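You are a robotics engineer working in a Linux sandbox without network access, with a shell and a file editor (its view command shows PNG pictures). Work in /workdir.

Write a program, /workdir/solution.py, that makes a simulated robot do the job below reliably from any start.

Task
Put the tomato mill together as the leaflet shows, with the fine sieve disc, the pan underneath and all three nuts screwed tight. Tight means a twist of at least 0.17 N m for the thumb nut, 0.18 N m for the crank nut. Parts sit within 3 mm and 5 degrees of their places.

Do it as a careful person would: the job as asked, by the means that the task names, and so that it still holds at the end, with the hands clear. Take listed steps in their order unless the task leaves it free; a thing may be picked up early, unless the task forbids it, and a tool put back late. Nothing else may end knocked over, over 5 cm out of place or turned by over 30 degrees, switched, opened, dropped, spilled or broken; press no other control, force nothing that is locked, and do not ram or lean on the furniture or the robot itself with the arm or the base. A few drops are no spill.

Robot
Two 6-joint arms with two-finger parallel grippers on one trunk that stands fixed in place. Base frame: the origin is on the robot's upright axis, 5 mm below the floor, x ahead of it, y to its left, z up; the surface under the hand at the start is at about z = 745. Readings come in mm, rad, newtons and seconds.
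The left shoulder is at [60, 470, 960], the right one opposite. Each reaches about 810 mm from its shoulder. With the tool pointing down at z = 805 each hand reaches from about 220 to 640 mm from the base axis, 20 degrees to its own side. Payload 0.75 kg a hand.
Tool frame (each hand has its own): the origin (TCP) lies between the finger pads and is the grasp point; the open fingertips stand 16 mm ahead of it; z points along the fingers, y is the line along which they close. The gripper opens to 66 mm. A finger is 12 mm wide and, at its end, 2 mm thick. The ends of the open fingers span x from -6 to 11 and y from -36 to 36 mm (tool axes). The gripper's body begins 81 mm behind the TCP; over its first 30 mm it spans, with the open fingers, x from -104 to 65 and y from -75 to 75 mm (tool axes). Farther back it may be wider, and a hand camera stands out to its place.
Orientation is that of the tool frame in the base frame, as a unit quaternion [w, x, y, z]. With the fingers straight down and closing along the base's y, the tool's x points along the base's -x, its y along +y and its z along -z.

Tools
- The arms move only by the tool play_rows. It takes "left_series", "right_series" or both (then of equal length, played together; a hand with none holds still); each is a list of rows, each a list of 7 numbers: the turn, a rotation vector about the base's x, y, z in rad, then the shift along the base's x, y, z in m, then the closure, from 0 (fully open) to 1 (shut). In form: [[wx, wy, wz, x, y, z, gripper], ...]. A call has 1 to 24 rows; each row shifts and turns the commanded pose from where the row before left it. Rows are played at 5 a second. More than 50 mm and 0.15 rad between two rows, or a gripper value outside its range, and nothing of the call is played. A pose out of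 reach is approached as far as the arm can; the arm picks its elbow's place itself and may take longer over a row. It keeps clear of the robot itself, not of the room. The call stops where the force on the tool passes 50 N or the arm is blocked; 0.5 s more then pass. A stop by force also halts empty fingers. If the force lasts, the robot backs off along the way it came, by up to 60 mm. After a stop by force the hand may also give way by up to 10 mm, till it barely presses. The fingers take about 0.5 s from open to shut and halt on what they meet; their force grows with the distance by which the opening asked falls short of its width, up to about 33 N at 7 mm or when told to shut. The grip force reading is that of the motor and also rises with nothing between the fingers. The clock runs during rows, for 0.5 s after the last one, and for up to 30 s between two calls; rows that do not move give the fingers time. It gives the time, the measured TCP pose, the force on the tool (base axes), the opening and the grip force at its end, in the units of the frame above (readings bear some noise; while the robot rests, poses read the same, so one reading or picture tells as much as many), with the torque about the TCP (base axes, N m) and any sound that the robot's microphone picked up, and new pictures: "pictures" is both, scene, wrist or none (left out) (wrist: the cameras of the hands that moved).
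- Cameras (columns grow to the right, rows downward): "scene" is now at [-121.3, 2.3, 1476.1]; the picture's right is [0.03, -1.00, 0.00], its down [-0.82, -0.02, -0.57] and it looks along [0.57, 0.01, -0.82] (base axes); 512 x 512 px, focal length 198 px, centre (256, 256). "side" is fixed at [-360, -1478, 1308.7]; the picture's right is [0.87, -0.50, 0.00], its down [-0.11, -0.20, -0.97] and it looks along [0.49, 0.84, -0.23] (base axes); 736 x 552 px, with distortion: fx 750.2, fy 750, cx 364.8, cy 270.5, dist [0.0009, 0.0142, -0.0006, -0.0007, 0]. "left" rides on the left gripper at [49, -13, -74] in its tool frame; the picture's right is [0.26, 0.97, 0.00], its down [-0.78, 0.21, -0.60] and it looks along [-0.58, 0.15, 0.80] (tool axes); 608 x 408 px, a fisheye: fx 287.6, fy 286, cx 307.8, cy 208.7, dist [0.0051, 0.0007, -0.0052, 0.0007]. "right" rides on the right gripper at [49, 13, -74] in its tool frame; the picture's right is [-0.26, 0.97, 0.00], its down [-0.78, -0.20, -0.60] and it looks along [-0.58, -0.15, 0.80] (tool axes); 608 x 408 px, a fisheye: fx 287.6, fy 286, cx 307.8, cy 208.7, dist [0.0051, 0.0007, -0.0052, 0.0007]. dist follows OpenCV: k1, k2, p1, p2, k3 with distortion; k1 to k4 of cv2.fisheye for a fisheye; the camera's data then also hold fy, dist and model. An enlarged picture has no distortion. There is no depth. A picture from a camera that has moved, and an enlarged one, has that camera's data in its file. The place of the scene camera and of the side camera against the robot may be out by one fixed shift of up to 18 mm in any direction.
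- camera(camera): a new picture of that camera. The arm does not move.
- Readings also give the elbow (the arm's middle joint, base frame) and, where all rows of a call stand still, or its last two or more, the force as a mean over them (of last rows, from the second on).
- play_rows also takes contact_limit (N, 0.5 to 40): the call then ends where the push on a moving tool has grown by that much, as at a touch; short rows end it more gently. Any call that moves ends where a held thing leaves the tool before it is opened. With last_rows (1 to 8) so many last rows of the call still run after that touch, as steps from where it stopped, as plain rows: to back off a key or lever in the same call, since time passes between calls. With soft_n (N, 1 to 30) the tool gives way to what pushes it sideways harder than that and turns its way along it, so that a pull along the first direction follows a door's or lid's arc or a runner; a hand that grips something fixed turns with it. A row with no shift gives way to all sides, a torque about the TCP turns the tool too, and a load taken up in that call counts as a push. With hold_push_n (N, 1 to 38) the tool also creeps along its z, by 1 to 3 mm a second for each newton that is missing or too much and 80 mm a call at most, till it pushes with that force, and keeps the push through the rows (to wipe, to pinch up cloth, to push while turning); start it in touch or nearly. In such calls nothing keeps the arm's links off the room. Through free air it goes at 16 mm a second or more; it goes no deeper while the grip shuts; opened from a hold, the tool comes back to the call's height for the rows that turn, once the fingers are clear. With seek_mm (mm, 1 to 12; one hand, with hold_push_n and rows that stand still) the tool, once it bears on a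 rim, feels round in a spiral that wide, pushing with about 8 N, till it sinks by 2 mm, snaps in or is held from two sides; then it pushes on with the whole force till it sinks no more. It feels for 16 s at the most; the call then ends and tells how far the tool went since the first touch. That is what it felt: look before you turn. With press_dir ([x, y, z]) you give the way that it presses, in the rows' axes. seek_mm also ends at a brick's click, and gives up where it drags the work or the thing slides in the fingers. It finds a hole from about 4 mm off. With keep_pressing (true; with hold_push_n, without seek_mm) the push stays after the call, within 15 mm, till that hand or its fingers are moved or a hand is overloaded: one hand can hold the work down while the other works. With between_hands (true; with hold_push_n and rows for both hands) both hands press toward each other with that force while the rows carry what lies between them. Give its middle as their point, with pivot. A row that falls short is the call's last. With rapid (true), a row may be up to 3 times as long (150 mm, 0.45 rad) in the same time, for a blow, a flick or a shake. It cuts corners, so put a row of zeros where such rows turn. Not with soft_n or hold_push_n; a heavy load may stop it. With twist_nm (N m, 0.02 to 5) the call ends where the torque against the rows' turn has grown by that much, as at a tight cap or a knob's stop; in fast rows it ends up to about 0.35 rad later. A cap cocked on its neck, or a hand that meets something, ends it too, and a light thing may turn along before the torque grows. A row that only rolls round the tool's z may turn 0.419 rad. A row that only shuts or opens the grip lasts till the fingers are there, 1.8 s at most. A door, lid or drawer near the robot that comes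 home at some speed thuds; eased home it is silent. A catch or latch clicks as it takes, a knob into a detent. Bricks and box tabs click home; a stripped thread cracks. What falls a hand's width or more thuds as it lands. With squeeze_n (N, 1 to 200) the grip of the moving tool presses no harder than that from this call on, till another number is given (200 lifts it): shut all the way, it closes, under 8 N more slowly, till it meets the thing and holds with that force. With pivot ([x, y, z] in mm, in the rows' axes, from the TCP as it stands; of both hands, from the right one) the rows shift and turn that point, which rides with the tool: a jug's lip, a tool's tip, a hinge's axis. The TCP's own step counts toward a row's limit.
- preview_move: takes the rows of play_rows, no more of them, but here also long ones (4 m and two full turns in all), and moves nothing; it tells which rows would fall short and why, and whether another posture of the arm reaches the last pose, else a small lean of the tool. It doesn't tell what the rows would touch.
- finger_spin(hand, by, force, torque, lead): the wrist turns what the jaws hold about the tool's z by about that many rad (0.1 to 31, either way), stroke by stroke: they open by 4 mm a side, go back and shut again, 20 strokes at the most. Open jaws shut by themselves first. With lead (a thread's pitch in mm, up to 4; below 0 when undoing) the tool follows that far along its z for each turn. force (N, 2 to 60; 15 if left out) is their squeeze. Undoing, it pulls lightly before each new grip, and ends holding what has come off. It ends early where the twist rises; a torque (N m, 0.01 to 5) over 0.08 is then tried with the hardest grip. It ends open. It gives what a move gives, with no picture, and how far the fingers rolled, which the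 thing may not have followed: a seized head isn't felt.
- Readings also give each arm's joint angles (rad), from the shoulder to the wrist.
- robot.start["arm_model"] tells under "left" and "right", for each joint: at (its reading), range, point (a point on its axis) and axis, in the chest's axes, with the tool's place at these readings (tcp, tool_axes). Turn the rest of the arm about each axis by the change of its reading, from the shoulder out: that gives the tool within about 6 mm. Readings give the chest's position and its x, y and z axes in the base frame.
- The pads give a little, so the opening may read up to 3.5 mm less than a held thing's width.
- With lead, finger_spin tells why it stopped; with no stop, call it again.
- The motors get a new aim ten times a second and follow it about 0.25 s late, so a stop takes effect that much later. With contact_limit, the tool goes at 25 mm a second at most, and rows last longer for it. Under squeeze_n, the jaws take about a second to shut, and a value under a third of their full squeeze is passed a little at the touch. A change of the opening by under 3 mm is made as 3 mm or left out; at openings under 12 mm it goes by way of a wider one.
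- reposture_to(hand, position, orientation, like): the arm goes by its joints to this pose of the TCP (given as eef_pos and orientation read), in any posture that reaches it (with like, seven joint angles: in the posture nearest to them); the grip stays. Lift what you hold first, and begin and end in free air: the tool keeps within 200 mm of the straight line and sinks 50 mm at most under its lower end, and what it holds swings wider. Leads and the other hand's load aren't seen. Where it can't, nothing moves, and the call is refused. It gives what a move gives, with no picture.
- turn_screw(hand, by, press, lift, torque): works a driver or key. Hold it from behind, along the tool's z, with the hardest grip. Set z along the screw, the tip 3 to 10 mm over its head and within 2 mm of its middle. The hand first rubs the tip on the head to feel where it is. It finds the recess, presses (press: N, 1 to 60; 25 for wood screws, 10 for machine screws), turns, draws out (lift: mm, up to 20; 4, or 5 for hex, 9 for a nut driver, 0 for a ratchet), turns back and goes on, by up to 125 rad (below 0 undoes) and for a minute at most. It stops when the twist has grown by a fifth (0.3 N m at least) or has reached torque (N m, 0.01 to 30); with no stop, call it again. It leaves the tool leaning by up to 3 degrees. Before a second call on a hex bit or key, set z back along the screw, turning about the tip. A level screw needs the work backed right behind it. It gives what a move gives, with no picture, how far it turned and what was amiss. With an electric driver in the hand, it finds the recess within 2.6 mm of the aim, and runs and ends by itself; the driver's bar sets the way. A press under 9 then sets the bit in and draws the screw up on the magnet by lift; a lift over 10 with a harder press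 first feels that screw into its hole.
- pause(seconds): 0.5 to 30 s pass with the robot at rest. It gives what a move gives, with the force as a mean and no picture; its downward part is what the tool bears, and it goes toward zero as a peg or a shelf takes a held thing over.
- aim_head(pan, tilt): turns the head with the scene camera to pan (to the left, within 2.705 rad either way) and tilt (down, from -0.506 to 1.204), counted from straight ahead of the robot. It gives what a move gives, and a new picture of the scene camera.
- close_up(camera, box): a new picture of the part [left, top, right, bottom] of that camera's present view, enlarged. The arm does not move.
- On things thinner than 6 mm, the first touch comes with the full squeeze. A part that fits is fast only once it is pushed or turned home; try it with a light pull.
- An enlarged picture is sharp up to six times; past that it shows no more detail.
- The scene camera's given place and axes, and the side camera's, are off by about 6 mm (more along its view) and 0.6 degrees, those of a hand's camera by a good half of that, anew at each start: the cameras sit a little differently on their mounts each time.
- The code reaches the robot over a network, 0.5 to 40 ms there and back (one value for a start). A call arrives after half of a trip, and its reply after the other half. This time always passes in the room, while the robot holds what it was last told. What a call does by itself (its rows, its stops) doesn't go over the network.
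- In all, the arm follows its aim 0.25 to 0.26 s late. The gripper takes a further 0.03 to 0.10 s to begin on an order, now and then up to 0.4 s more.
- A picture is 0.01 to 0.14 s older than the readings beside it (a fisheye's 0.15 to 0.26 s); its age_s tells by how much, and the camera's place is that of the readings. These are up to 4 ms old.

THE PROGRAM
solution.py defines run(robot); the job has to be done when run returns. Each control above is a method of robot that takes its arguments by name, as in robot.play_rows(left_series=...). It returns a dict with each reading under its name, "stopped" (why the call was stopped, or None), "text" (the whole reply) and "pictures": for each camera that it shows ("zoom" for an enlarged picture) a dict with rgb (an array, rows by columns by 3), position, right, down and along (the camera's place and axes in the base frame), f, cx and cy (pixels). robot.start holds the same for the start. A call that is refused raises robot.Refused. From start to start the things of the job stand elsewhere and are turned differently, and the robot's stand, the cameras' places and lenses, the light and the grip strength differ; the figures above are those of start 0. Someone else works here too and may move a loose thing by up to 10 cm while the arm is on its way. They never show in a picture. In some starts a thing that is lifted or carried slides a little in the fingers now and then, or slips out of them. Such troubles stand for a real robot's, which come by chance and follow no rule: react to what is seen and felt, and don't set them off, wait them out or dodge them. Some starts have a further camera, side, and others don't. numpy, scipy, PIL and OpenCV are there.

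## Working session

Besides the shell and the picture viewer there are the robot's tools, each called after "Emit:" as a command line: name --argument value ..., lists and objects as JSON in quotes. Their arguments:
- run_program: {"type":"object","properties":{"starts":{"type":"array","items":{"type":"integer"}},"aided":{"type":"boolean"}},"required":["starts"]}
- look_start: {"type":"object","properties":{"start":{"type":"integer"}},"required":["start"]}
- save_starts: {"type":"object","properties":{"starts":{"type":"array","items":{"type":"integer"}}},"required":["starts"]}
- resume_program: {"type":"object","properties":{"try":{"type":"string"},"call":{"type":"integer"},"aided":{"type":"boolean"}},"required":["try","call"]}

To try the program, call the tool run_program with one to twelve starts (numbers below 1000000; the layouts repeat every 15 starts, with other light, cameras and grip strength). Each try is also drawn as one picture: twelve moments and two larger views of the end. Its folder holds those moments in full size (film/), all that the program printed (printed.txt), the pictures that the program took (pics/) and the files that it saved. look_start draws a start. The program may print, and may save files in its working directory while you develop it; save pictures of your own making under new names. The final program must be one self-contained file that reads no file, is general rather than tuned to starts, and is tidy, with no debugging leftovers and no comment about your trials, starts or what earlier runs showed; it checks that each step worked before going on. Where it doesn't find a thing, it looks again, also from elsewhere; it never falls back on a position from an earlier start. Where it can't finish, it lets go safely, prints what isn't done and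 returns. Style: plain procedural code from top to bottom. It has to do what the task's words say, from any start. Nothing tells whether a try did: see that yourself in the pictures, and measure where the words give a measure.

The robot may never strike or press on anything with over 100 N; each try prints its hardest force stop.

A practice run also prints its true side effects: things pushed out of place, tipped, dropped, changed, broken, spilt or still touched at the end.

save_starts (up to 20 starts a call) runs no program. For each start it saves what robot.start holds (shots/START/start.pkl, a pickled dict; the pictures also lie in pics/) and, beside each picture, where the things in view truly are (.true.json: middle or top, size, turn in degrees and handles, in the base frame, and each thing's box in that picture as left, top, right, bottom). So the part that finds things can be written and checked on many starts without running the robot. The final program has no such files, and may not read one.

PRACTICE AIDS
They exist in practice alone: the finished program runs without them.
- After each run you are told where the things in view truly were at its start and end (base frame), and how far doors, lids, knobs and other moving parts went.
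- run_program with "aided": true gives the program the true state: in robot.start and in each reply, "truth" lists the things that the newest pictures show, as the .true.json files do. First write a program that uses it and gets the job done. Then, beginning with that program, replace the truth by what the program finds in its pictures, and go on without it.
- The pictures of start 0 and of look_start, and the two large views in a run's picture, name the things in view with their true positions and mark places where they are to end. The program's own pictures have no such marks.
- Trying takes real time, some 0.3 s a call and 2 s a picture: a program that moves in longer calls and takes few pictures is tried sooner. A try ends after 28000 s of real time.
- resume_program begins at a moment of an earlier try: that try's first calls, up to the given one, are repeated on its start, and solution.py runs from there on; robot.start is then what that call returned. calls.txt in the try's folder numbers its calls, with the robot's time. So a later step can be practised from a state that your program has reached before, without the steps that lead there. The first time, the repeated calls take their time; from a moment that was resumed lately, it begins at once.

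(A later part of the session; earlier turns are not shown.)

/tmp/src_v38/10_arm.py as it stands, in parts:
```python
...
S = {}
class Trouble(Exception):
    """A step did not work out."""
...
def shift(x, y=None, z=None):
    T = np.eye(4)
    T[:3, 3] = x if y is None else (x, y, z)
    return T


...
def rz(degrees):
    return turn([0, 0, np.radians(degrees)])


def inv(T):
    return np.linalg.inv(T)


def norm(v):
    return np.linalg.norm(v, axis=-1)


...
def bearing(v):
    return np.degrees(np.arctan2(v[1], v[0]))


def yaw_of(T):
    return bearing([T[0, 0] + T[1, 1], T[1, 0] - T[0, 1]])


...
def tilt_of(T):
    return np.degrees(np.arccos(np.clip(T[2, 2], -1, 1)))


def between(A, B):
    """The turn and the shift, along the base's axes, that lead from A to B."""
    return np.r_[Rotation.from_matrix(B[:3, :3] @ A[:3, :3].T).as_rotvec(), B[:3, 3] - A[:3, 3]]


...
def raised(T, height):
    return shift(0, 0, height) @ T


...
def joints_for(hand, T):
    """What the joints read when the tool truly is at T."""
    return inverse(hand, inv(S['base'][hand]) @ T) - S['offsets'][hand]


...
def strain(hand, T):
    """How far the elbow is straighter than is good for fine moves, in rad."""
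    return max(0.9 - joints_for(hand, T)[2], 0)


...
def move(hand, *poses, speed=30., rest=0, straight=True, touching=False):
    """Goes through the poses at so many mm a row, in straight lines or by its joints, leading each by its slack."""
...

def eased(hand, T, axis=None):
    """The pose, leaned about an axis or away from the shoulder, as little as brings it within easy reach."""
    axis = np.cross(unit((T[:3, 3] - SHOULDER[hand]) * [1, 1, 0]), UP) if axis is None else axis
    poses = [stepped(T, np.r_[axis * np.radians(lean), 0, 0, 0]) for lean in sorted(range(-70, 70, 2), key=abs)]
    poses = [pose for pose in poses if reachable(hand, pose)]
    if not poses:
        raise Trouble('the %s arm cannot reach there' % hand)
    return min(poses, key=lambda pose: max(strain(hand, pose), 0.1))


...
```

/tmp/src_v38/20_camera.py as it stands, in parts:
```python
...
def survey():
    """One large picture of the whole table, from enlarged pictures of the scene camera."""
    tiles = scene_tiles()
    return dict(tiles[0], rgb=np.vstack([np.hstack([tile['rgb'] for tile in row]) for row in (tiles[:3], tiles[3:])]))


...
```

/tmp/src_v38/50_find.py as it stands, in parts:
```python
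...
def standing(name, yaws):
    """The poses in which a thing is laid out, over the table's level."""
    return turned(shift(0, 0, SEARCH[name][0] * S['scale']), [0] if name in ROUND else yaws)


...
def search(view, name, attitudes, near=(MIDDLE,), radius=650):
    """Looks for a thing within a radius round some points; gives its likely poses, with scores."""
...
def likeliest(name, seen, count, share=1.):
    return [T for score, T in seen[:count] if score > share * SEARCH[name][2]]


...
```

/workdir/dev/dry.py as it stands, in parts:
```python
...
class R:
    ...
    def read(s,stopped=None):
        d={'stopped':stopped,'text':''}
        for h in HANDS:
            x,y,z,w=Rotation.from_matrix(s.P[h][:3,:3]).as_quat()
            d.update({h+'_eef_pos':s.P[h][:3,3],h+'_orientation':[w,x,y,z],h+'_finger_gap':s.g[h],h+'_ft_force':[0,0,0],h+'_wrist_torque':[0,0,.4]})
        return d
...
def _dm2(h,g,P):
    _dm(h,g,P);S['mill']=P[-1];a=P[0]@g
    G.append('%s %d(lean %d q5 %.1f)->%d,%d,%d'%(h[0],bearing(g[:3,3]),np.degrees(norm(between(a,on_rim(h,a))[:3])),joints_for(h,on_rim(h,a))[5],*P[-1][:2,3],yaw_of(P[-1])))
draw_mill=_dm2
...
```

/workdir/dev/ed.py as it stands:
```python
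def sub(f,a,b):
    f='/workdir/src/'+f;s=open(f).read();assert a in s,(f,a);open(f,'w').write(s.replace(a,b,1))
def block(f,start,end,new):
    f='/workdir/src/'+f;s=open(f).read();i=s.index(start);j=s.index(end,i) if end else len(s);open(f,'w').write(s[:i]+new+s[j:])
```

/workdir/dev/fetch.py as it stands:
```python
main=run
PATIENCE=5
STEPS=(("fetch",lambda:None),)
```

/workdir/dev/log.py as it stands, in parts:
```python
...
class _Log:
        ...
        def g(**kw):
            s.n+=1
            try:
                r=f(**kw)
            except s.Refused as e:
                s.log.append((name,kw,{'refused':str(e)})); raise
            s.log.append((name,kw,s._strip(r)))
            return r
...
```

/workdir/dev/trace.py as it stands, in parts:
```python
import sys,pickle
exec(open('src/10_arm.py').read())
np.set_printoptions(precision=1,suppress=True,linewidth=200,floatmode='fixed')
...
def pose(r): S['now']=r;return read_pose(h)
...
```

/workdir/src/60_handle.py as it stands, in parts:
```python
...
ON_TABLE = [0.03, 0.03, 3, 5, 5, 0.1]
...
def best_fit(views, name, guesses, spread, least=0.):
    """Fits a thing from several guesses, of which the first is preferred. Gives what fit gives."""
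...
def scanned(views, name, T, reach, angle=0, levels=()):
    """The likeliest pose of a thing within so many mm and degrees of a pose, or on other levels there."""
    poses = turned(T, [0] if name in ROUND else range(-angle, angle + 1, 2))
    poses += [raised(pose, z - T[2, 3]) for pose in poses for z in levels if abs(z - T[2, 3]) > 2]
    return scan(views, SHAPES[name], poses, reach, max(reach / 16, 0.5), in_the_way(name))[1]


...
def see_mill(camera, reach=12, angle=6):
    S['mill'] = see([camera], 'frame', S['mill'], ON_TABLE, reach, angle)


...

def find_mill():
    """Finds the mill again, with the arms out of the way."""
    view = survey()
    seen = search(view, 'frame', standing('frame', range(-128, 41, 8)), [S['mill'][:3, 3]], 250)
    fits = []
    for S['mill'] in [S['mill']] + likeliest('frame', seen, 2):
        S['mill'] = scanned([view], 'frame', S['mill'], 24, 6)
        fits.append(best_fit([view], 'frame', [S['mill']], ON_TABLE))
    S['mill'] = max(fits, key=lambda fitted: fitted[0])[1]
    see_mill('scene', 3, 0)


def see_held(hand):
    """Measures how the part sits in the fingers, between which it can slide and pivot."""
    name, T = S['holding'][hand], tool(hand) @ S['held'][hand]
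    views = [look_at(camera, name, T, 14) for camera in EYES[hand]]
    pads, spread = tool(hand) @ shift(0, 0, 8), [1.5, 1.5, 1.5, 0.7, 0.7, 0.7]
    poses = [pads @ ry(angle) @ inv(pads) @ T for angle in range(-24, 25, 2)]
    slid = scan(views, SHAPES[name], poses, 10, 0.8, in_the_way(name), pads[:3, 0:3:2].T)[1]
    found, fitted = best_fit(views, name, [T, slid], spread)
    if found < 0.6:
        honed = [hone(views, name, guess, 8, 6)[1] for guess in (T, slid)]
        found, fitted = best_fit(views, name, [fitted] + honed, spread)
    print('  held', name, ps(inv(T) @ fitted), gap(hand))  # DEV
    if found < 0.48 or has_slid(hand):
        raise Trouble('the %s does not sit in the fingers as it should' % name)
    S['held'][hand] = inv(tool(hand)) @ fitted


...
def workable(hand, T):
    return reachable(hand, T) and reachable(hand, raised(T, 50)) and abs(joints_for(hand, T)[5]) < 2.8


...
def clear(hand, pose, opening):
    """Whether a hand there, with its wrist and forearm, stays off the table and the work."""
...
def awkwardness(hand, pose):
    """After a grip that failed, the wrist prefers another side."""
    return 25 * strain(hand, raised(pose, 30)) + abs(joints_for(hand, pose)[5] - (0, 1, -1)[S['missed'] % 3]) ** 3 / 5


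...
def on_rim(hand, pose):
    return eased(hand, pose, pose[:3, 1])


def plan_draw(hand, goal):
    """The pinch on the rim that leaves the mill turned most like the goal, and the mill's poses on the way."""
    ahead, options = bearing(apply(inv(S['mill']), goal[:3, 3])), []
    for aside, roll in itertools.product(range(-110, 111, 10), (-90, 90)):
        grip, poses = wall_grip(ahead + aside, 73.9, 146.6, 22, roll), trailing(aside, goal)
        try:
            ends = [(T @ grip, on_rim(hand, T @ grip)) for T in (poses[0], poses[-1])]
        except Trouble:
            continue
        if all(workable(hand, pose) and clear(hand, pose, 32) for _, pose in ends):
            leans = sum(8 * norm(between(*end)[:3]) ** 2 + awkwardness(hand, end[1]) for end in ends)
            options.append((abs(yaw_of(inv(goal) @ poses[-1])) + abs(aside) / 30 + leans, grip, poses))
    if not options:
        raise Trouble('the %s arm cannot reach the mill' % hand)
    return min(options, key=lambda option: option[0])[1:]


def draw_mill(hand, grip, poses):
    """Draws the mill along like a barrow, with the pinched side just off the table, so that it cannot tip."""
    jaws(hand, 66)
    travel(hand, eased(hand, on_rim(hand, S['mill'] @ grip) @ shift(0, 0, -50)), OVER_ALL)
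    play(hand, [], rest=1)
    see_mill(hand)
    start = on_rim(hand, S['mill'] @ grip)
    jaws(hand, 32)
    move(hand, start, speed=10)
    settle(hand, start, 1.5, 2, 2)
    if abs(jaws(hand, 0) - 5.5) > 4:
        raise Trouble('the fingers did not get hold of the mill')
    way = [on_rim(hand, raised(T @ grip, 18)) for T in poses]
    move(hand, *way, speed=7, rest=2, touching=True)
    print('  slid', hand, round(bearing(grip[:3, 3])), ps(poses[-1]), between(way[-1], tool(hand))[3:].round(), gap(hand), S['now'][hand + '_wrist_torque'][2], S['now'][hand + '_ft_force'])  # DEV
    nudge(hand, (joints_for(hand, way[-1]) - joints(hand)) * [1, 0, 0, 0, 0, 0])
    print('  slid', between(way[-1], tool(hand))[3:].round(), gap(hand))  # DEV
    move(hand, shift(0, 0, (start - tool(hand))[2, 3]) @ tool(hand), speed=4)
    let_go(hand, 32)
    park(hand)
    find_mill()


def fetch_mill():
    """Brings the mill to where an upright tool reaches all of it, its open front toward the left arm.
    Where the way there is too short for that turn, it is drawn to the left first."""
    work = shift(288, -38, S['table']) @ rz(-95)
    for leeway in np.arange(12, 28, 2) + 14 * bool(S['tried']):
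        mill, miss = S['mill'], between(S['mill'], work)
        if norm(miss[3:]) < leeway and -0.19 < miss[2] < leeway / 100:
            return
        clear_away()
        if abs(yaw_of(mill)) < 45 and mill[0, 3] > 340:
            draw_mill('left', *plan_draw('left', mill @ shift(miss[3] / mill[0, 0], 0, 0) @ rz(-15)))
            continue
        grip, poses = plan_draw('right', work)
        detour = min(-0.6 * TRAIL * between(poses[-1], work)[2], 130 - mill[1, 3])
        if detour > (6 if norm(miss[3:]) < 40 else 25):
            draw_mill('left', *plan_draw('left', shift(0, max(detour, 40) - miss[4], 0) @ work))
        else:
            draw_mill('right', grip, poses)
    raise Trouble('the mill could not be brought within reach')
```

```bash
cd /workdir && cat > /tmp/e.py <<'E'
exec(open('/workdir/dev/ed.py').read())
block('60_handle.py','        try:\n            ends = [(T @ grip','    if not options:\n        raise Trouble(\'the %s arm cannot reach the mill','''        try:
            start = on_rim(hand, poses[0] @ grip)
            end = on_rim(hand, poses[-1] @ inv(poses[0]) @ start)
        except Trouble:
            continue
        if workable(hand, start) and workable(hand, end) and clear(hand, start, 32):
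            cost = 20 * norm(between(poses[0] @ grip, start)) ** 2 + awkwardness(hand, start) + awkwardness(hand, end)
            options.append((cost + abs(yaw_of(inv(goal) @ poses[-1])) + abs(aside) / 30, inv(poses[0]) @ start, poses))
''')
sub('60_handle.py',"eased(hand, on_rim(hand, S['mill'] @ grip) @ shift(0, 0, -50))","eased(hand, S['mill'] @ grip @ shift(0, 0, -50))")
sub('60_handle.py',"start = on_rim(hand, S['mill'] @ grip)\n    jaws","start = S['mill'] @ grip\n    jaws")
sub('60_handle.py',"if detour > (6 if norm(miss[3:]) < 40 else 25):","if detour > 8:")
E
python3 /tmp/e.py
time F=1 timeout 550 python3 dev/dry.py 2>&1 | cut -c1-250; dev/build.sh dev/fetch.py
```

```text
0 l -170(lean 0 q5 0.3)->288,17,-13 | l -156(lean 0 q5 -0.2)->288,80,-51 | r 21(lean 0 q5 -0.2)->288,-38,-94
1 l -170(lean 0 q5 0.5)->288,51,-9 | l -161(lean 0 q5 -0.2)->288,95,-37 | r 27(lean 0 q5 -0.5)->288,-38,-95
2 l -170(lean 0 q5 0.5)->288,82,-17 | l -153(lean 0 q5 -0.2)->288,122,-43 | r 13(lean 0 q5 -0.1)->288,-38,-93
3 l -170(lean 0 q5 0.3)->288,35,-14 | l -155(lean 0 q5 -0.2)->288,82,-44 | r 24(lean 0 q5 -0.3)->288,-38,-94
4 l -170(lean 0 q5 0.8)->288,163,-29 | r 8(lean 0 q5 -0.4)->288,-38,-91
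5 l -170(lean 0 q5 0.6)->288,-34,-22 | l -147(lean 0 q5 -0.1)->288,41,-66 | r 26(lean 0 q5 -0.1)->288,-38,-95
6 l -169(lean 0 q5 0.4)->288,38,-9 | l -160(lean 0 q5 -0.2)->288,87,-40 | r 30(lean 0 q5 -0.6)->288,-38,-95
7 l -160(lean 0 q5 -0.0)->288,96,-4 | l -165(lean 0 q5 -0.2)->288,136,-31 | r 11(lean 0 q5 -0.4)->288,-38,-90
8 l -169(lean 0 q5 0.4)->288,11,-20 | l -149(lean 0 q5 -0.2)->288,68,-55 | r 25(lean 0 q5 -0.2)->288,-38,-95
9 l -169(lean 0 q5 0.4)->288,74,-17 | l -152(lean 0 q5 -0.2)->288,114,-44 | r 14(lean 0 q5 -0.1)->288,-38,-93
10 l -170(lean 0 q5 0.4)->288,-3,-12 | l -147(lean 0 q5 -0.3)->288,68,-55 | r 25(lean 0 q5 -0.2)->288,-38,-95
11 l -170(lean 0 q5 0.6)->288,13,-18 | l -152(lean 0 q5 -0.2)->288,67,-51 | r 31(lean 0 q5 -0.4)->288,-38,-95
12 l -170(lean 0 q5 0.7)->288,75,-17 | l -153(lean 0 q5 -0.2)->288,115,-43 | r 23(lean 0 q5 -0.4)->288,-38,-95
13 l -159(lean 0 q5 0.4)->288,102,-13 | l -156(lean 0 q5 -0.2)->288,142,-40 | r 10(lean 0 q5 -0.1)->288,-38,-93
14 l -160(lean 0 q5 0.3)->288,87,-20 | l -150(lean 0 q5 -0.2)->288,127,-46 | r 16(lean 0 q5 -0.1)->288,-38,-95
real	0m56.128s
user	0m51.114s
sys	0m0.186s
```

Emit:
run_program --starts '[6,26,31,28,22,20]'

```text
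start 6: the program ran to its end; ended at 723 s after 316 calls; force stops 4, the hardest at 50 N; side effects: none; picture: runs/039_start6/film.png
truly, at the start (base frame, mm): mill frame middle [572.0, 63.0, 821.0], turned -85.0 degrees; catch pan middle [559.0, 423.0, 770.0], turned -86.0 degrees; fine sieve disc middle [488.0, 265.0, 757.0], turned -86.0 degrees; paddle rotor middle [624.0, -128.0, 802.0], turned -79.0 degrees; coil spring middle [674.0, -254.0, 764.0], turned -79.0 degrees; cross bar middle [536.0, -199.0, 761.0], turned -79.0 degrees; crank middle [619.0, -226.0, 767.0], turned -79.0 degrees; thumb nut middle [461.0, -142.0, 754.0], turned -79.0 degrees; thumb nut middle [474.0, -207.0, 754.0], turned -79.0 degrees; crank nut middle [489.0, -277.0, 756.0], turned -79.0 degrees; pan board middle [550.0, 346.0, 743.0], turned -86.0 degrees; coarse sieve disc middle [625.0, 274.0, 759.0], turned -86.0 degrees
truly, at the end (base frame, mm): mill frame middle [290.0, -41.0, 821.0], turned 171.0 degrees; catch pan middle [559.0, 423.0, 770.0], turned -86.0 degrees; fine sieve disc middle [488.0, 265.0, 757.0], turned -86.0 degrees; paddle rotor middle [624.0, -128.0, 802.0], turned -79.0 degrees; coil spring middle [674.0, -254.0, 764.0], turned -79.0 degrees; cross bar middle [536.0, -199.0, 761.0], turned -79.0 degrees; crank middle [619.0, -226.0, 767.0], turned -79.0 degrees; thumb nut middle [461.0, -142.0, 754.0], turned -79.0 degrees; thumb nut middle [474.0, -207.0, 754.0], turned -79.0 degrees; crank nut middle [489.0, -277.0, 756.0], turned -79.0 degrees; checked towel middle [579.0, -534.0, 760.0], its own corners [[550.0, -528.0, 739.0], [668.0, -471.0, 739.0], [685.0, -560.0, 739.0], [443.0, -644.0, 739.0]], 23% lying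 open; pan board middle [550.0, 346.0, 743.0], turned -86.0 degrees
Trying again, as the left arm stopped: stopped in row 12 (left hand): the force on the tool passed its limit at 50 N (the readings are from after the stop); the commanded pose is now the measured one.
Trying again, as the left arm stopped: stopped in row 15 (left hand): the force on the tool passed its limit at 50 N (the readings are from after the stop); the commanded pose is now the measured one.
Trying again, as the left arm stopped: stopped in row 18 (left hand): the force on the tool passed its limit at 50 N (the readings are from after the stop); the commanded pose is now the measured one.
Trying again, as the left arm stopped: stopped in row 23 (left hand): the force on the tool passed its limit at 50 N (the readings are from after the stop); the commanded pose is now the measured one.
real 746 cpu 122

start 26: the program ran to its end; ended at 271 s after 142 calls; force stops 1, the hardest at 50 N; side effects: none; picture: runs/039_start26/film.png
truly, at the start (base frame, mm): mill frame middle [589.0, -2.0, 825.0], turned -93.0 degrees; catch pan middle [594.0, 345.0, 774.0], turned -92.0 degrees; fine sieve disc middle [508.0, 196.0, 761.0], turned -92.0 degrees; paddle rotor middle [580.0, -213.0, 806.0], turned -97.0 degrees; coil spring middle [589.0, -348.0, 768.0], turned -97.0 degrees; cross bar middle [474.0, -253.0, 765.0], turned -97.0 degrees; crank middle [545.0, -305.0, 771.0], turned -97.0 degrees; thumb nut middle [421.0, -175.0, 758.0], turned -97.0 degrees; thumb nut middle [413.0, -242.0, 758.0], turned -97.0 degrees; crank nut middle [405.0, -313.0, 760.0], turned -97.0 degrees; pan board middle [577.0, 269.0, 747.0], turned -92.0 degrees; coarse sieve disc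 middle [641.0, 190.0, 763.0], turned -92.0 degrees; crank board middle [508.0, -257.0, 755.0], turned -97.0 degrees
truly, at the end (base frame, mm): mill frame middle [291.0, 39.0, 825.0], turned -108.0 degrees; catch pan middle [594.0, 345.0, 774.0], turned -92.0 degrees; fine sieve disc middle [508.0, 196.0, 761.0], turned -92.0 degrees; paddle rotor middle [580.0, -213.0, 806.0], turned -97.0 degrees; coil spring middle [589.0, -348.0, 768.0], turned -97.0 degrees; cross bar middle [474.0, -253.0, 765.0], turned -97.0 degrees; crank middle [545.0, -305.0, 771.0], turned -97.0 degrees; thumb nut middle [421.0, -175.0, 758.0], turned -97.0 degrees; thumb nut middle [413.0, -242.0, 758.0], turned -97.0 degrees; crank nut middle [405.0, -313.0, 760.0], turned -97.0 degrees; checked towel middle [510.0, -608.0, 764.0], its own corners [[482.0, -599.0, 743.0], [606.0, -556.0, 743.0], [612.0, -646.0, 743.0], [363.0, -703.0, 743.0]], 23% lying open; crank board middle [508.0, -257.0, 755.0], turned -97.0 degrees
Trying again, as the left arm stopped: stopped in row 13 (left hand): the force on the tool passed its limit at 50 N (the readings are from after the stop); the commanded pose is now the measured one.
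Trying again, as the frame is not where it was expected.
Trying again, as the frame is not where it was expected.
Trying again, as the frame is not where it was expected.
Trying again, as the frame is not where it was expected.
Trying again, as the frame is not where it was expected.
Giving up, as a step failed again and again. Not done: fetch.
real 389 cpu 95

start 31: the program ran to its end; ended at 214 s after 121 calls; force stops 0; side effects: none; picture: runs/039_start31/film.png
truly, at the start (base frame, mm): mill frame middle [609.0, 85.0, 830.0], turned -84.0 degrees; catch pan middle [565.0, 436.0, 778.0], turned -86.0 degrees; fine sieve disc middle [487.0, 281.0, 765.0], turned -86.0 degrees; paddle rotor middle [621.0, -135.0, 811.0], turned -95.0 degrees; coil spring middle [633.0, -271.0, 773.0], turned -95.0 degrees; cross bar middle [516.0, -178.0, 770.0], turned -95.0 degrees; crank middle [588.0, -228.0, 775.0], turned -95.0 degrees; thumb nut middle [461.0, -101.0, 763.0], turned -95.0 degrees; thumb nut middle [455.0, -168.0, 763.0], turned -95.0 degrees; crank nut middle [448.0, -240.0, 764.0], turned -95.0 degrees; crank board middle [550.0, -182.0, 760.0], turned -95.0 degrees
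truly, at the end (base frame, mm): mill frame middle [289.0, 65.0, 830.0], turned -95.0 degrees; catch pan middle [565.0, 436.0, 778.0], turned -86.0 degrees; fine sieve disc middle [487.0, 281.0, 765.0], turned -86.0 degrees; paddle rotor middle [621.0, -135.0, 811.0], turned -95.0 degrees; coil spring middle [633.0, -271.0, 773.0], turned -95.0 degrees; cross bar middle [516.0, -178.0, 770.0], turned -95.0 degrees; crank middle [588.0, -228.0, 775.0], turned -95.0 degrees; thumb nut middle [461.0, -101.0, 763.0], turned -95.0 degrees; thumb nut middle [455.0, -168.0, 763.0], turned -95.0 degrees; crank nut middle [448.0, -240.0, 764.0], turned -95.0 degrees; checked towel middle [578.0, -519.0, 769.0], its own corners [[549.0, -513.0, 747.0], [668.0, -457.0, 747.0], [684.0, -547.0, 747.0], [442.0, -629.0, 748.0]], 23% lying open; pan board middle [554.0, 360.0, 751.0], turned -86.0 degrees
Trying again, as the frame is not where it was expected.
Trying again, as the frame is not where it was expected.
Trying again, as the frame is not where it was expected.
Trying again, as the frame is not where it was expected.
Trying again, as the frame is not where it was expected.
Trying again, as the frame is not where it was expected.
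Giving up, as a step failed again and again. Not done: fetch.
real 350 cpu 95

start 28: the program ran to its end; ended at 210 s after 123 calls; force stops 0; side effects: none; picture: runs/039_start28/film.png
truly, at the start (base frame, mm): mill frame middle [616.0, 108.0, 831.0], turned -89.0 degrees; catch pan middle [599.0, 460.0, 779.0], turned -92.0 degrees; fine sieve disc middle [508.0, 317.0, 766.0], turned -92.0 degrees; paddle rotor middle [607.0, -99.0, 812.0], turned -86.0 degrees; coil spring middle [640.0, -234.0, 773.0], turned -86.0 degrees; cross bar middle [508.0, -160.0, 770.0], turned -86.0 degrees; crank middle [588.0, -198.0, 776.0], turned -86.0 degrees; thumb nut middle [440.0, -91.0, 763.0], turned -86.0 degrees; thumb nut middle [444.0, -159.0, 763.0], turned -86.0 degrees; crank nut middle [449.0, -232.0, 765.0], turned -86.0 degrees; crank board middle [542.0, -157.0, 760.0], turned -86.0 degrees; checked towel middle [520.0, -490.0, 769.0], its own corners [[492.0, -481.0, 748.0], [615.0, -437.0, 748.0], [623.0, -527.0, 748.0], [374.0, -586.0, 748.0]], 23% lying open; pan board middle [582.0, 388.0, 752.0], turned -92.0 degrees; coarse sieve disc middle [653.0, 312.0, 767.0], turned -92.0 degrees
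truly, at the end (base frame, mm): mill frame middle [284.0, 112.0, 831.0], turned -105.0 degrees; catch pan middle [599.0, 460.0, 779.0], turned -92.0 degrees; fine sieve disc middle [508.0, 317.0, 766.0], turned -92.0 degrees; paddle rotor middle [607.0, -99.0, 812.0], turned -86.0 degrees; coil spring middle [640.0, -234.0, 773.0], turned -86.0 degrees; cross bar middle [508.0, -160.0, 770.0], turned -86.0 degrees; crank middle [588.0, -198.0, 776.0], turned -86.0 degrees; thumb nut middle [440.0, -91.0, 763.0], turned -86.0 degrees; thumb nut middle [444.0, -159.0, 763.0], turned -86.0 degrees; crank nut middle [449.0, -232.0, 765.0], turned -86.0 degrees; checked towel middle [520.0, -490.0, 769.0], its own corners [[492.0, -481.0, 748.0], [615.0, -437.0, 748.0], [623.0, -527.0, 748.0], [374.0, -586.0, 748.0]], 23% lying open; pan board middle [582.0, 388.0, 752.0], turned -92.0 degrees
Trying again, as the frame is not where it was expected.
Trying again, as the frame is not where it was expected.
Trying again, as the frame is not where it was expected.
Trying again, as the frame is not where it was expected.
Trying again, as the frame is not where it was expected.
Trying again, as the frame is not where it was expected.
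Giving up, as a step failed again and again. Not done: fetch.
real 328 cpu 84

start 22: the program ran to its end; ended at 255 s after 140 calls; force stops 0; side effects: none; picture: runs/039_start22/film.png
truly, at the start (base frame, mm): mill frame middle [491.0, 132.0, 821.0], turned -80.0 degrees; catch pan middle [462.0, 503.0, 770.0], turned -77.0 degrees; fine sieve disc middle [414.0, 330.0, 757.0], turned -77.0 degrees; paddle rotor middle [634.0, -30.0, 802.0], turned -77.0 degrees; coil spring middle [685.0, -154.0, 765.0], turned -77.0 degrees; cross bar middle [548.0, -102.0, 761.0], turned -77.0 degrees; crank middle [631.0, -127.0, 767.0], turned -77.0 degrees; thumb nut middle [473.0, -46.0, 755.0], turned -77.0 degrees; thumb nut middle [487.0, -111.0, 755.0], turned -77.0 degrees; crank nut middle [503.0, -180.0, 756.0], turned -77.0 degrees; crank board middle [580.0, -95.0, 752.0], turned -77.0 degrees; pan board middle [465.0, 422.0, 743.0], turned -77.0 degrees
truly, at the end (base frame, mm): mill frame middle [287.0, -40.0, 821.0], turned 174.0 degrees; catch pan middle [462.0, 503.0, 770.0], turned -77.0 degrees; fine sieve disc middle [414.0, 330.0, 757.0], turned -77.0 degrees; paddle rotor middle [634.0, -30.0, 802.0], turned -77.0 degrees; coil spring middle [685.0, -154.0, 765.0], turned -77.0 degrees; cross bar middle [548.0, -102.0, 761.0], turned -77.0 degrees; crank middle [631.0, -127.0, 767.0], turned -77.0 degrees; thumb nut middle [473.0, -46.0, 755.0], turned -77.0 degrees; thumb nut middle [487.0, -111.0, 755.0], turned -77.0 degrees; crank nut middle [503.0, -180.0, 756.0], turned -77.0 degrees; pan board middle [465.0, 422.0, 743.0], turned -77.0 degrees; coarse sieve disc middle [552.0, 361.0, 759.0], turned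 -77.0 degrees; checked towel middle [626.0, -442.0, 761.0], its own corners [[596.0, -441.0, 740.0], [705.0, -367.0, 740.0], [735.0, -453.0, 740.0], [508.0, -572.0, 740.0]], 23% lying open
real 361 cpu 73

start 20: the program ran to its end; ended at 328 s after 161 calls; force stops 0; side effects: none; picture: runs/039_start20/film.png
truly, at the start (base frame, mm): mill frame middle [523.0, -68.0, 823.0], turned -98.0 degrees; catch pan middle [605.0, 281.0, 770.0], turned -99.0 degrees; fine sieve disc middle [496.0, 143.0, 756.0], turned -99.0 degrees; paddle rotor middle [564.0, -278.0, 804.0], turned -101.0 degrees; coil spring middle [563.0, -418.0, 765.0], turned -101.0 degrees; cross bar middle [452.0, -312.0, 761.0], turned -101.0 degrees; crank middle [521.0, -370.0, 767.0], turned -101.0 degrees; thumb nut middle [403.0, -227.0, 754.0], turned -101.0 degrees; thumb nut middle [390.0, -295.0, 754.0], turned -101.0 degrees; crank nut middle [376.0, -368.0, 756.0], turned -101.0 degrees; crank board middle [486.0, -318.0, 751.0], turned -101.0 degrees
truly, at the end (base frame, mm): mill frame middle [280.0, -40.0, 823.0], turned 176.0 degrees; catch pan middle [605.0, 281.0, 770.0], turned -99.0 degrees; fine sieve disc middle [496.0, 143.0, 756.0], turned -99.0 degrees; paddle rotor middle [564.0, -278.0, 804.0], turned -101.0 degrees; coil spring middle [563.0, -418.0, 765.0], turned -101.0 degrees; cross bar middle [452.0, -312.0, 761.0], turned -101.0 degrees; crank middle [521.0, -370.0, 767.0], turned -101.0 degrees; thumb nut middle [403.0, -227.0, 754.0], turned -101.0 degrees; thumb nut middle [390.0, -295.0, 754.0], turned -101.0 degrees; crank nut middle [376.0, -368.0, 756.0], turned -101.0 degrees; checked towel middle [416.0, -657.0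, 759.0], its own corners [[389.0, -645.0, 738.0], [517.0, -616.0, 738.0], [514.0, -706.0, 738.0], [260.0, -735.0, 738.0]], 23% lying open; crank board middle [486.0, -318.0, 751.0], turned -101.0 degrees
real 442 cpu 101
```

```bash
cd /workdir && cat > dev/slid.sh <<'E'
for r in runs/$1_start*; do echo "== $r"; grep -E "slid |Trying|search frame" $r/out.txt | sed -E 's/search frame \[\(([^)]*)\).*/found \1/; s/ [0-9.]+ yaw/ yaw/; s/ tilt [-0-9. ]+\]/]/' | grep -v found | head -${2:-12} | cut -c1-130;  awk '/see pan/{exit} /see frame/ {print}' $r/out.txt | sed -E 's/.*frame \[[0-9]+\] ([0-9.]+ )+\[([-0-9]+)\.[0-9] ([-0-9]+)\.[0-9] [0-9.]+ yaw ([-0-9]+).*/\2,\3,\4:\1/' | awk -F: '$2>0.55{print $1}' | uniq | tr '\n' ' ' | cut -c1-300; echo; done
E
sh dev/slid.sh 039
```

```text
== runs/039_start20
85   slid left -170 [288.0 -42.0 yaw -22.2] [  7.  10. -17.] 4.1 0.22 [6.7, -15.3, -13.1]
86   slid [  1.   8. -17.] 4.2
115   slid left -141 [288.0 44.9 yaw -65.4] [ -2.   5. -15.] 4.6 -0.01 [3.6, -15.2, -16.8]
116   slid [ -2.   5. -15.] 4.6
144   slid right 22 [288.0 -38.0 yaw -95.0] [ -6.  -4. -17.] 5.1 0.14 [12.5, 14.0, -16.4]
145   slid [ -6.  -5. -18.] 5.1
523,-73,-8 286,-33,-19 285,49,-70 282,-47,-93 

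== runs/039_start22
68   slid left -160 [288.0 93.2 yaw -4.9] [  2.   7. -17.] 5.4 -0.09 [6.0, -14.4, -18.7]
69   slid [ -3.   5. -16.] 5.4
94   slid left -175 [288.0 142.5 yaw -30.3] [-6.  1. -9.] 5.1 0.12 [1.0, -12.4, -11.2]
95   slid [-3.  4. -8.] 5.4
123   slid right 15 [288.0 -38.0 yaw -93.8] [ -7.  -2. -15.] 5.1 0.01 [7.5, 15.0, -18.1]
124   slid [ -4.  -5. -15.] 5.1
490,129,9 282,102,-3 281,102,-3 280,147,-32 281,147,-32 286,-42,-95 

== runs/039_start26
68 Trying again, as the left arm stopped: stopped in row 13 (left hand): the force on the tool passed its limit at 50 N (the readi
97   slid left -170 [288.0 24.5 yaw -20.9] [ 16.  10. -14.] 4.3 -0.07 [11.2, -15.1, -17.8]
98   slid [  6.   8. -14.] 4.3
114 Trying again, as the frame is not where it was expected.
121 Trying again, as the frame is not where it was expected.
128 Trying again, as the frame is not where it was expected.
135 Trying again, as the frame is not where it was expected.
142 Trying again, as the frame is not where it was expected.
588,-5,-3 584,-6,-5 

== runs/039_start28
71   slid left -160 [288.0 104.3 yaw -14.0] [  2.   6. -12.] 5.4 0.06 [5.2, -12.3, -14.6]
72   slid [ -1.   5. -11.] 5.4
88 Trying again, as the frame is not where it was expected.
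95 Trying again, as the frame is not where it was expected.
102 Trying again, as the frame is not where it was expected.
109 Trying again, as the frame is not where it was expected.
116 Trying again, as the frame is not where it was expected.
123 Trying again, as the frame is not where it was expected.
615,110,0 

== runs/039_start31
69   slid left -170 [288.0 48.4 yaw -8.9] [ 14.  13. -17.] 4.3 0.06 [8.6, -14.4, -20.3]
70   slid [  5.  11. -17.] 4.3
86 Trying again, as the frame is not where it was expected.
93 Trying again, as the frame is not where it was expected.
100 Trying again, as the frame is not where it was expected.
107 Trying again, as the frame is not where it was expected.
114 Trying again, as the frame is not where it was expected.
121 Trying again, as the frame is not where it was expected.
609,83,6 

== runs/039_start6
68 Trying again, as the left arm stopped: stopped in row 12 (left hand): the force on the tool passed its limit at 50 N (the readi
95 Trying again, as the left arm stopped: stopped in row 15 (left hand): the force on the tool passed its limit at 50 N (the readi
123 Trying again, as the left arm stopped: stopped in row 18 (left hand): the force on the tool passed its limit at 50 N (the read
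159 Trying again, as the left arm stopped: stopped in row 23 (left hand): the force on the tool passed its limit at 50 N (the read
194   slid left -170 [288.0 70.2 yaw -16.2] [ 15.   8. -16.] 4.2 -0.08 [10.9, -14.1, -18.9]
195   slid [  6.   7. -16.] 4.2
226   slid left -151 [288.0 121.4 yaw -40.0] [-13.   1. -11.] 4.5 0.13 [-3.9, -13.6, -10.5]
227   slid [-11.   1.  -9.] 4.5
262   slid right 27 [288.0 -38.0 yaw -95.0] [  1.  -1. -17.] 7.2 -0.56 [11.5, 18.4, -16.2]
263   slid [  0.  -1. -17.] 7.2
296   slid right -125 [288.0 -38.0 yaw -97.5] [  5.  -1. -17.] 5.1 -0.12 [9.5, 33.3, -12.7]
297   slid [  3.  -1. -17.] 5.1
571,62,5 570,61,3 569,60,3 565,61,1 564,61,1 559,62,0 551,64,-1 551,63,-1 292,81,-13 268,122,-39 269,122,-39 309,-33,-113 288,-40,-99 
```

```bash
cd /workdir && cat > /tmp/e.py <<'E'
exec(open('/workdir/dev/ed.py').read())
sub('10_arm.py','''def eased(hand, T, axis=None):
    """The pose, leaned about an axis or away from the shoulder, as little as brings it within easy reach."""''','''def eased(hand, T, axis=None, bend=0.8):
    """The pose, leaned about an axis or away from the shoulder, as little as lets the elbow bend that far."""''')
sub('10_arm.py',"return min(poses, key=lambda pose: max(strain(hand, pose), 0.1))","return max(poses, key=lambda pose: min(joints_for(hand, pose)[2], bend))")
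sub('60_handle.py',"return eased(hand, pose, pose[:3, 1])","return eased(hand, pose, pose[:3, 1], 1.1)")
sub('60_handle.py',"""for T in poses]
    move(hand, *way,""","""for T in poses[1:]]
    S['mill'] = poses[-1]
    move(hand, *way,""")
sub('60_handle.py',"shift(0, max(detour, 40) - miss[4], 0) @ work","shift(7, max(detour, 40) - miss[4], 0) @ work")
sub('60_handle.py',"shift(miss[3] / mill[0, 0], 0, 0)","shift(miss[3] / mill[0, 0] + 5, 0, 0)")
block('60_handle.py','def find_mill','def see_held','''def find_mill():
    """Finds the mill again, with the arms out of the way: near its last place, or else anywhere."""
    view, last, fits = survey(), S['mill'], []
    for radius in (120, 650):
        seen = search(view, 'frame', standing('frame', range(-136, 41, 8)), [last[:3, 3]], radius)
        for T in [last] + likeliest('frame', seen, 2):
            S['mill'] = T
            fits.append(best_fit([view], 'frame', [scanned([view], 'frame', T, 24, 6)], ON_TABLE))
        found, S['mill'] = max(fits, key=lambda fitted: fitted[0])
        if found > 0.55:
            break
    see_mill('scene', 3, 0)


''')
E
python3 /tmp/e.py
time F=1 timeout 550 python3 dev/dry.py 2>&1 | sed 's/lean 0 //g' | cut -c1-250; dev/build.sh dev/fetch.py
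```

```text
0 l -170(q5 0.3)->292,17,-13 | l -158(q5 -0.1)->295,74,-48 | r 24(q5 -0.4)->288,-38,-95
1 l -170(q5 0.5)->292,51,-9 | l -163(q5 -0.1)->295,98,-39 | r 16(q5 -0.4)->288,-38,-92
2 l -170(q5 0.6)->292,82,-17 | l -155(q5 -0.1)->295,122,-43 | r 10(q5 -0.2)->288,-38,-93
3 l -170(q5 0.3)->293,35,-14 | l -157(q5 -0.1)->295,82,-44 | r 21(q5 -0.4)->288,-38,-94
4 l -170(q5 1.0)->292,162,-29
4 49 ['Trying again, as the right arm cannot reach there.', 'Trying again, as the right arm cannot reach there.'] {}
5 l -170(q5 0.8)->292,-35,-22 | l -149(q5 -0.1)->295,38,-65 | r 20(q5 -0.0)->288,-38,-95
6 l -170(q5 0.4)->292,38,-9 | l -162(q5 -0.1)->295,90,-42 | r 19(q5 -0.4)->288,-38,-93
7 l -160(q5 -0.0)->292,97,-4 | l -167(q5 -0.1)->295,137,-31 | r 9(q5 -0.5)->288,-38,-91
7 58 [] {(0, 'right'): array([ 1.12,  0.29,  2.  , -1.6 ,  0.24,  2.3 ])}
8 l -169(q5 0.5)->292,10,-20 | l -151(q5 -0.1)->295,63,-53 | r 29(q5 -0.4)->288,-38,-95
9 l -169(q5 0.4)->292,74,-17 | l -155(q5 -0.1)->295,114,-44 | r 11(q5 -0.2)->288,-38,-93
10 l -170(q5 0.4)->292,-2,-12 | l -158(q5 -0.1)->295,65,-53 | r 19(q5 -0.2)->288,-38,-93
11 l -170(q5 0.9)->292,13,-18 | l -154(q5 -0.1)->295,67,-51 | r 27(q5 -0.4)->288,-38,-95
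12 l -170(q5 1.0)->292,75,-17 | l -155(q5 -0.1)->295,115,-43 | r 10(q5 -0.2)->288,-38,-92
13 l -170(q5 0.6)->292,102,-13 | l -158(q5 -0.1)->295,142,-40 | r 8(q5 -0.2)->288,-38,-93
14 l -160(q5 0.3)->292,87,-20 | l -152(q5 -0.1)->295,127,-46 | r 14(q5 -0.2)->288,-38,-95
real	0m52.371s
user	0m50.040s
sys	0m0.231s
```

```bash
cd /workdir && cat > /tmp/e.py <<'E'
exec(open('/workdir/dev/ed.py').read())
sub('60_handle.py',"pose[:3, 1], 1.1)","pose[:3, 1], 1.02)")
sub('60_handle.py',"""        if workable(hand, start) and workable(hand, end) and clear(hand, start, 32):
""","""        if all(workable(hand, T) for T in (start, end, end @ shift(0, 0, -50))) and clear(hand, start, 32):
""")
sub('60_handle.py',"""            draw_mill('left', *plan_draw('left', mill @ shift(miss[3] / mill[0, 0] + 5, 0, 0) @ rz(-15)))
""","""            near = mill @ shift(miss[3] / mill[0, 0] + 5, 0, 0) @ rz(-15)
            draw_mill('left', *plan_draw('left', shift(0, min(120 - near[1, 3], 0), 0) @ near))
""")
E
python3 /tmp/e.py
python3 - <<'E'
s=open('/workdir/dev/dry.py').read()
i=s.index("    G.append('%s %d(lean");j=s.index('\n',i)
s=s[:i]+"    G.append('%s %d(t%d q4 %.1f %.1f)->%d,%d,%d'%(h[0],bearing(g[:3,3]),180-tilt_of(a),joints_for(h,a)[4],joints_for(h,P[-1]@g)[4],*P[-1][:2,3],yaw_of(P[-1])))"+s[j:]
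open('/workdir/dev/dry.py','w').write(s)
E
time F=1 timeout 550 python3 dev/dry.py 2>&1 | cut -c1-250; dev/build.sh dev/fetch.py
```

```text
0 l -170(t22 q4 1.1 0.9)->292,17,-13 | l -158(t22 q4 1.2 0.7)->295,74,-48 | r 24(t29 q4 1.1 0.4)->288,-38,-95
1 l -170(t26 q4 0.9 0.7)->292,51,-9 | l -163(t22 q4 1.1 0.8)->295,98,-39 | r 16(t35 q4 1.0 0.3)->288,-38,-92
2 l -170(t23 q4 1.0 0.7)->292,82,-17 | l -155(t21 q4 1.0 0.7)->295,122,-43 | r 10(t32 q4 0.9 0.3)->288,-38,-93
3 l -170(t22 q4 1.1 0.9)->293,35,-14 | l -157(t21 q4 1.1 0.7)->295,82,-44 | r 21(t30 q4 1.1 0.4)->288,-38,-94
4 l -162(t24 q4 0.9 0.5)->292,120,-29 | r 17(t46 q4 0.8 0.3)->288,-38,-92
4 42 [] {(0, 'right'): array([ 1.08,  0.19,  2.13, -1.64,  0.2 , -0.81])}
5 l -170(t36 q4 0.7 0.3)->292,-35,-22 | l -149(t21 q4 1.3 0.7)->295,38,-65 | r 20(t21 q4 1.3 0.8)->288,-38,-95
6 l -170(t24 q4 1.0 0.8)->292,38,-9 | l -162(t22 q4 1.1 0.7)->295,90,-42 | r 19(t32 q4 1.0 0.3)->288,-38,-93
7 l -160(t21 q4 1.2 1.1)->292,97,-4 | l -167(t22 q4 1.0 0.7)->295,137,-31 | r 9(t41 q4 0.8 0.4)->288,-38,-91
8 l -169(t24 q4 1.0 0.7)->292,10,-20 | l -151(t22 q4 1.2 0.7)->295,63,-53 | r 29(t28 q4 1.1 0.5)->288,-38,-95
9 l -160(t22 q4 1.2 0.9)->292,74,-18 | l -154(t21 q4 1.1 0.7)->295,114,-44 | r 11(t30 q4 1.0 0.4)->288,-38,-93
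10 l -170(t29 q4 0.9 0.6)->292,-2,-12 | l -158(t21 q4 1.3 0.7)->295,65,-53 | r 19(t24 q4 1.2 0.6)->288,-38,-93
11 l -170(t36 q4 0.7 0.3)->292,13,-18 | l -154(t21 q4 1.2 0.7)->295,67,-51 | r 27(t28 q4 1.2 0.5)->288,-38,-95
12 l -170(t33 q4 0.8 0.3)->292,75,-17 | l -155(t22 q4 1.1 0.8)->295,115,-43 | r 10(t32 q4 0.9 0.4)->288,-38,-92
13 l -170(t24 q4 1.0 0.7)->292,102,-13 | l -158(t21 q4 1.0 0.7)->295,142,-40 | r 8(t36 q4 0.8 0.4)->288,-38,-93
14 l -160(t22 q4 1.2 0.9)->292,87,-20 | l -152(t22 q4 1.0 0.7)->295,127,-46 | r 14(t33 q4 0.9 0.3)->288,-38,-95
real	0m49.483s
user	0m48.249s
sys	0m0.088s
```

```bash
cd /workdir && cat > /tmp/e.py <<'E'
exec(open('/workdir/dev/ed.py').read())
block('60_handle.py','        try:\n            start = on_rim(hand, poses[0]','    if not options:\n        raise Trouble(\'the %s arm cannot reach the mill','''        try:
            start, end = on_rim(hand, poses[0] @ grip), on_rim(hand, poses[-1] @ grip)
        except Trouble:
            continue
        if all(workable(hand, T) for T in (start, raised(start, 60), end)) and clear(hand, start, 32):
            cost = 20 * norm(between(poses[0] @ grip, start)) ** 2 + awkwardness(hand, start) + awkwardness(hand, end)
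            options.append((cost + abs(yaw_of(inv(goal) @ poses[-1])) + abs(aside) / 30, grip, poses))
''')
sub('60_handle.py',"eased(hand, S['mill'] @ grip @ shift(0, 0, -50))","eased(hand, on_rim(hand, S['mill'] @ grip) @ shift(0, 0, -50))")
sub('60_handle.py',"start = S['mill'] @ grip\n    jaws","start = on_rim(hand, S['mill'] @ grip)\n    jaws")
E
python3 /tmp/e.py
sed -i 's/a=P\[0\]@g/a=on_rim(h,P[0]@g)/' dev/dry.py
time F=1 timeout 550 python3 dev/dry.py 2>&1 | cut -c1-250; dev/build.sh dev/fetch.py
```

```text
0 l -170(t22 q4 1.1 1.1)->292,17,-13 | l -158(t22 q4 1.2 0.7)->295,74,-48 | r 24(t29 q4 1.1 0.9)->288,-38,-95
1 l -170(t26 q4 0.9 1.1)->292,51,-9 | l -163(t22 q4 1.1 0.8)->295,98,-39 | r 16(t35 q4 1.0 0.9)->288,-38,-92
2 l -170(t23 q4 1.0 0.9)->292,82,-17 | l -155(t21 q4 1.0 0.7)->295,122,-43 | r 10(t32 q4 0.9 0.8)->288,-38,-93
3 l -170(t22 q4 1.1 1.0)->293,35,-14 | l -157(t21 q4 1.1 0.7)->295,82,-44 | r 21(t30 q4 1.1 0.9)->288,-38,-94
4 l -162(t24 q4 0.9 0.8)->292,120,-29 | r 17(t46 q4 0.8 0.9)->288,-38,-92
5 l -170(t36 q4 0.7 1.1)->292,-35,-22 | l -149(t21 q4 1.3 0.7)->295,38,-65 | r 20(t21 q4 1.3 0.8)->288,-38,-95
6 l -170(t24 q4 1.0 1.1)->292,38,-9 | l -162(t22 q4 1.1 0.7)->295,90,-42 | r 19(t32 q4 1.0 0.9)->288,-38,-93
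7 l -160(t21 q4 1.2 1.1)->292,97,-4 | l -167(t22 q4 1.0 0.7)->295,137,-31 | r 9(t41 q4 0.8 0.8)->288,-38,-91
8 l -170(t24 q4 1.0 1.0)->292,10,-20 | l -151(t22 q4 1.2 0.7)->295,63,-53 | r 29(t28 q4 1.1 0.9)->288,-38,-95
9 l -160(t22 q4 1.2 1.0)->292,74,-18 | l -154(t21 q4 1.1 0.7)->295,114,-44 | r 11(t30 q4 1.0 0.8)->288,-38,-93
10 l -170(t29 q4 0.9 1.1)->292,-2,-12 | l -158(t21 q4 1.3 0.7)->295,65,-53 | r 19(t24 q4 1.2 0.9)->288,-38,-93
11 l -170(t36 q4 0.7 1.0)->292,13,-18 | l -154(t21 q4 1.2 0.7)->295,67,-51 | r 27(t28 q4 1.2 0.9)->288,-38,-95
12 l -170(t33 q4 0.8 0.9)->292,75,-17 | l -155(t22 q4 1.1 0.8)->295,115,-43 | r 10(t32 q4 0.9 0.8)->288,-38,-92
13 l -170(t24 q4 1.0 0.9)->292,102,-13 | l -158(t21 q4 1.0 0.7)->295,142,-40 | r 8(t36 q4 0.8 0.8)->288,-38,-93
14 l -160(t22 q4 1.2 1.0)->292,87,-20 | l -152(t22 q4 1.0 0.7)->295,127,-46 | r 14(t33 q4 0.9 0.8)->288,-38,-95
real	0m49.577s
user	0m48.568s
sys	0m0.049s
```

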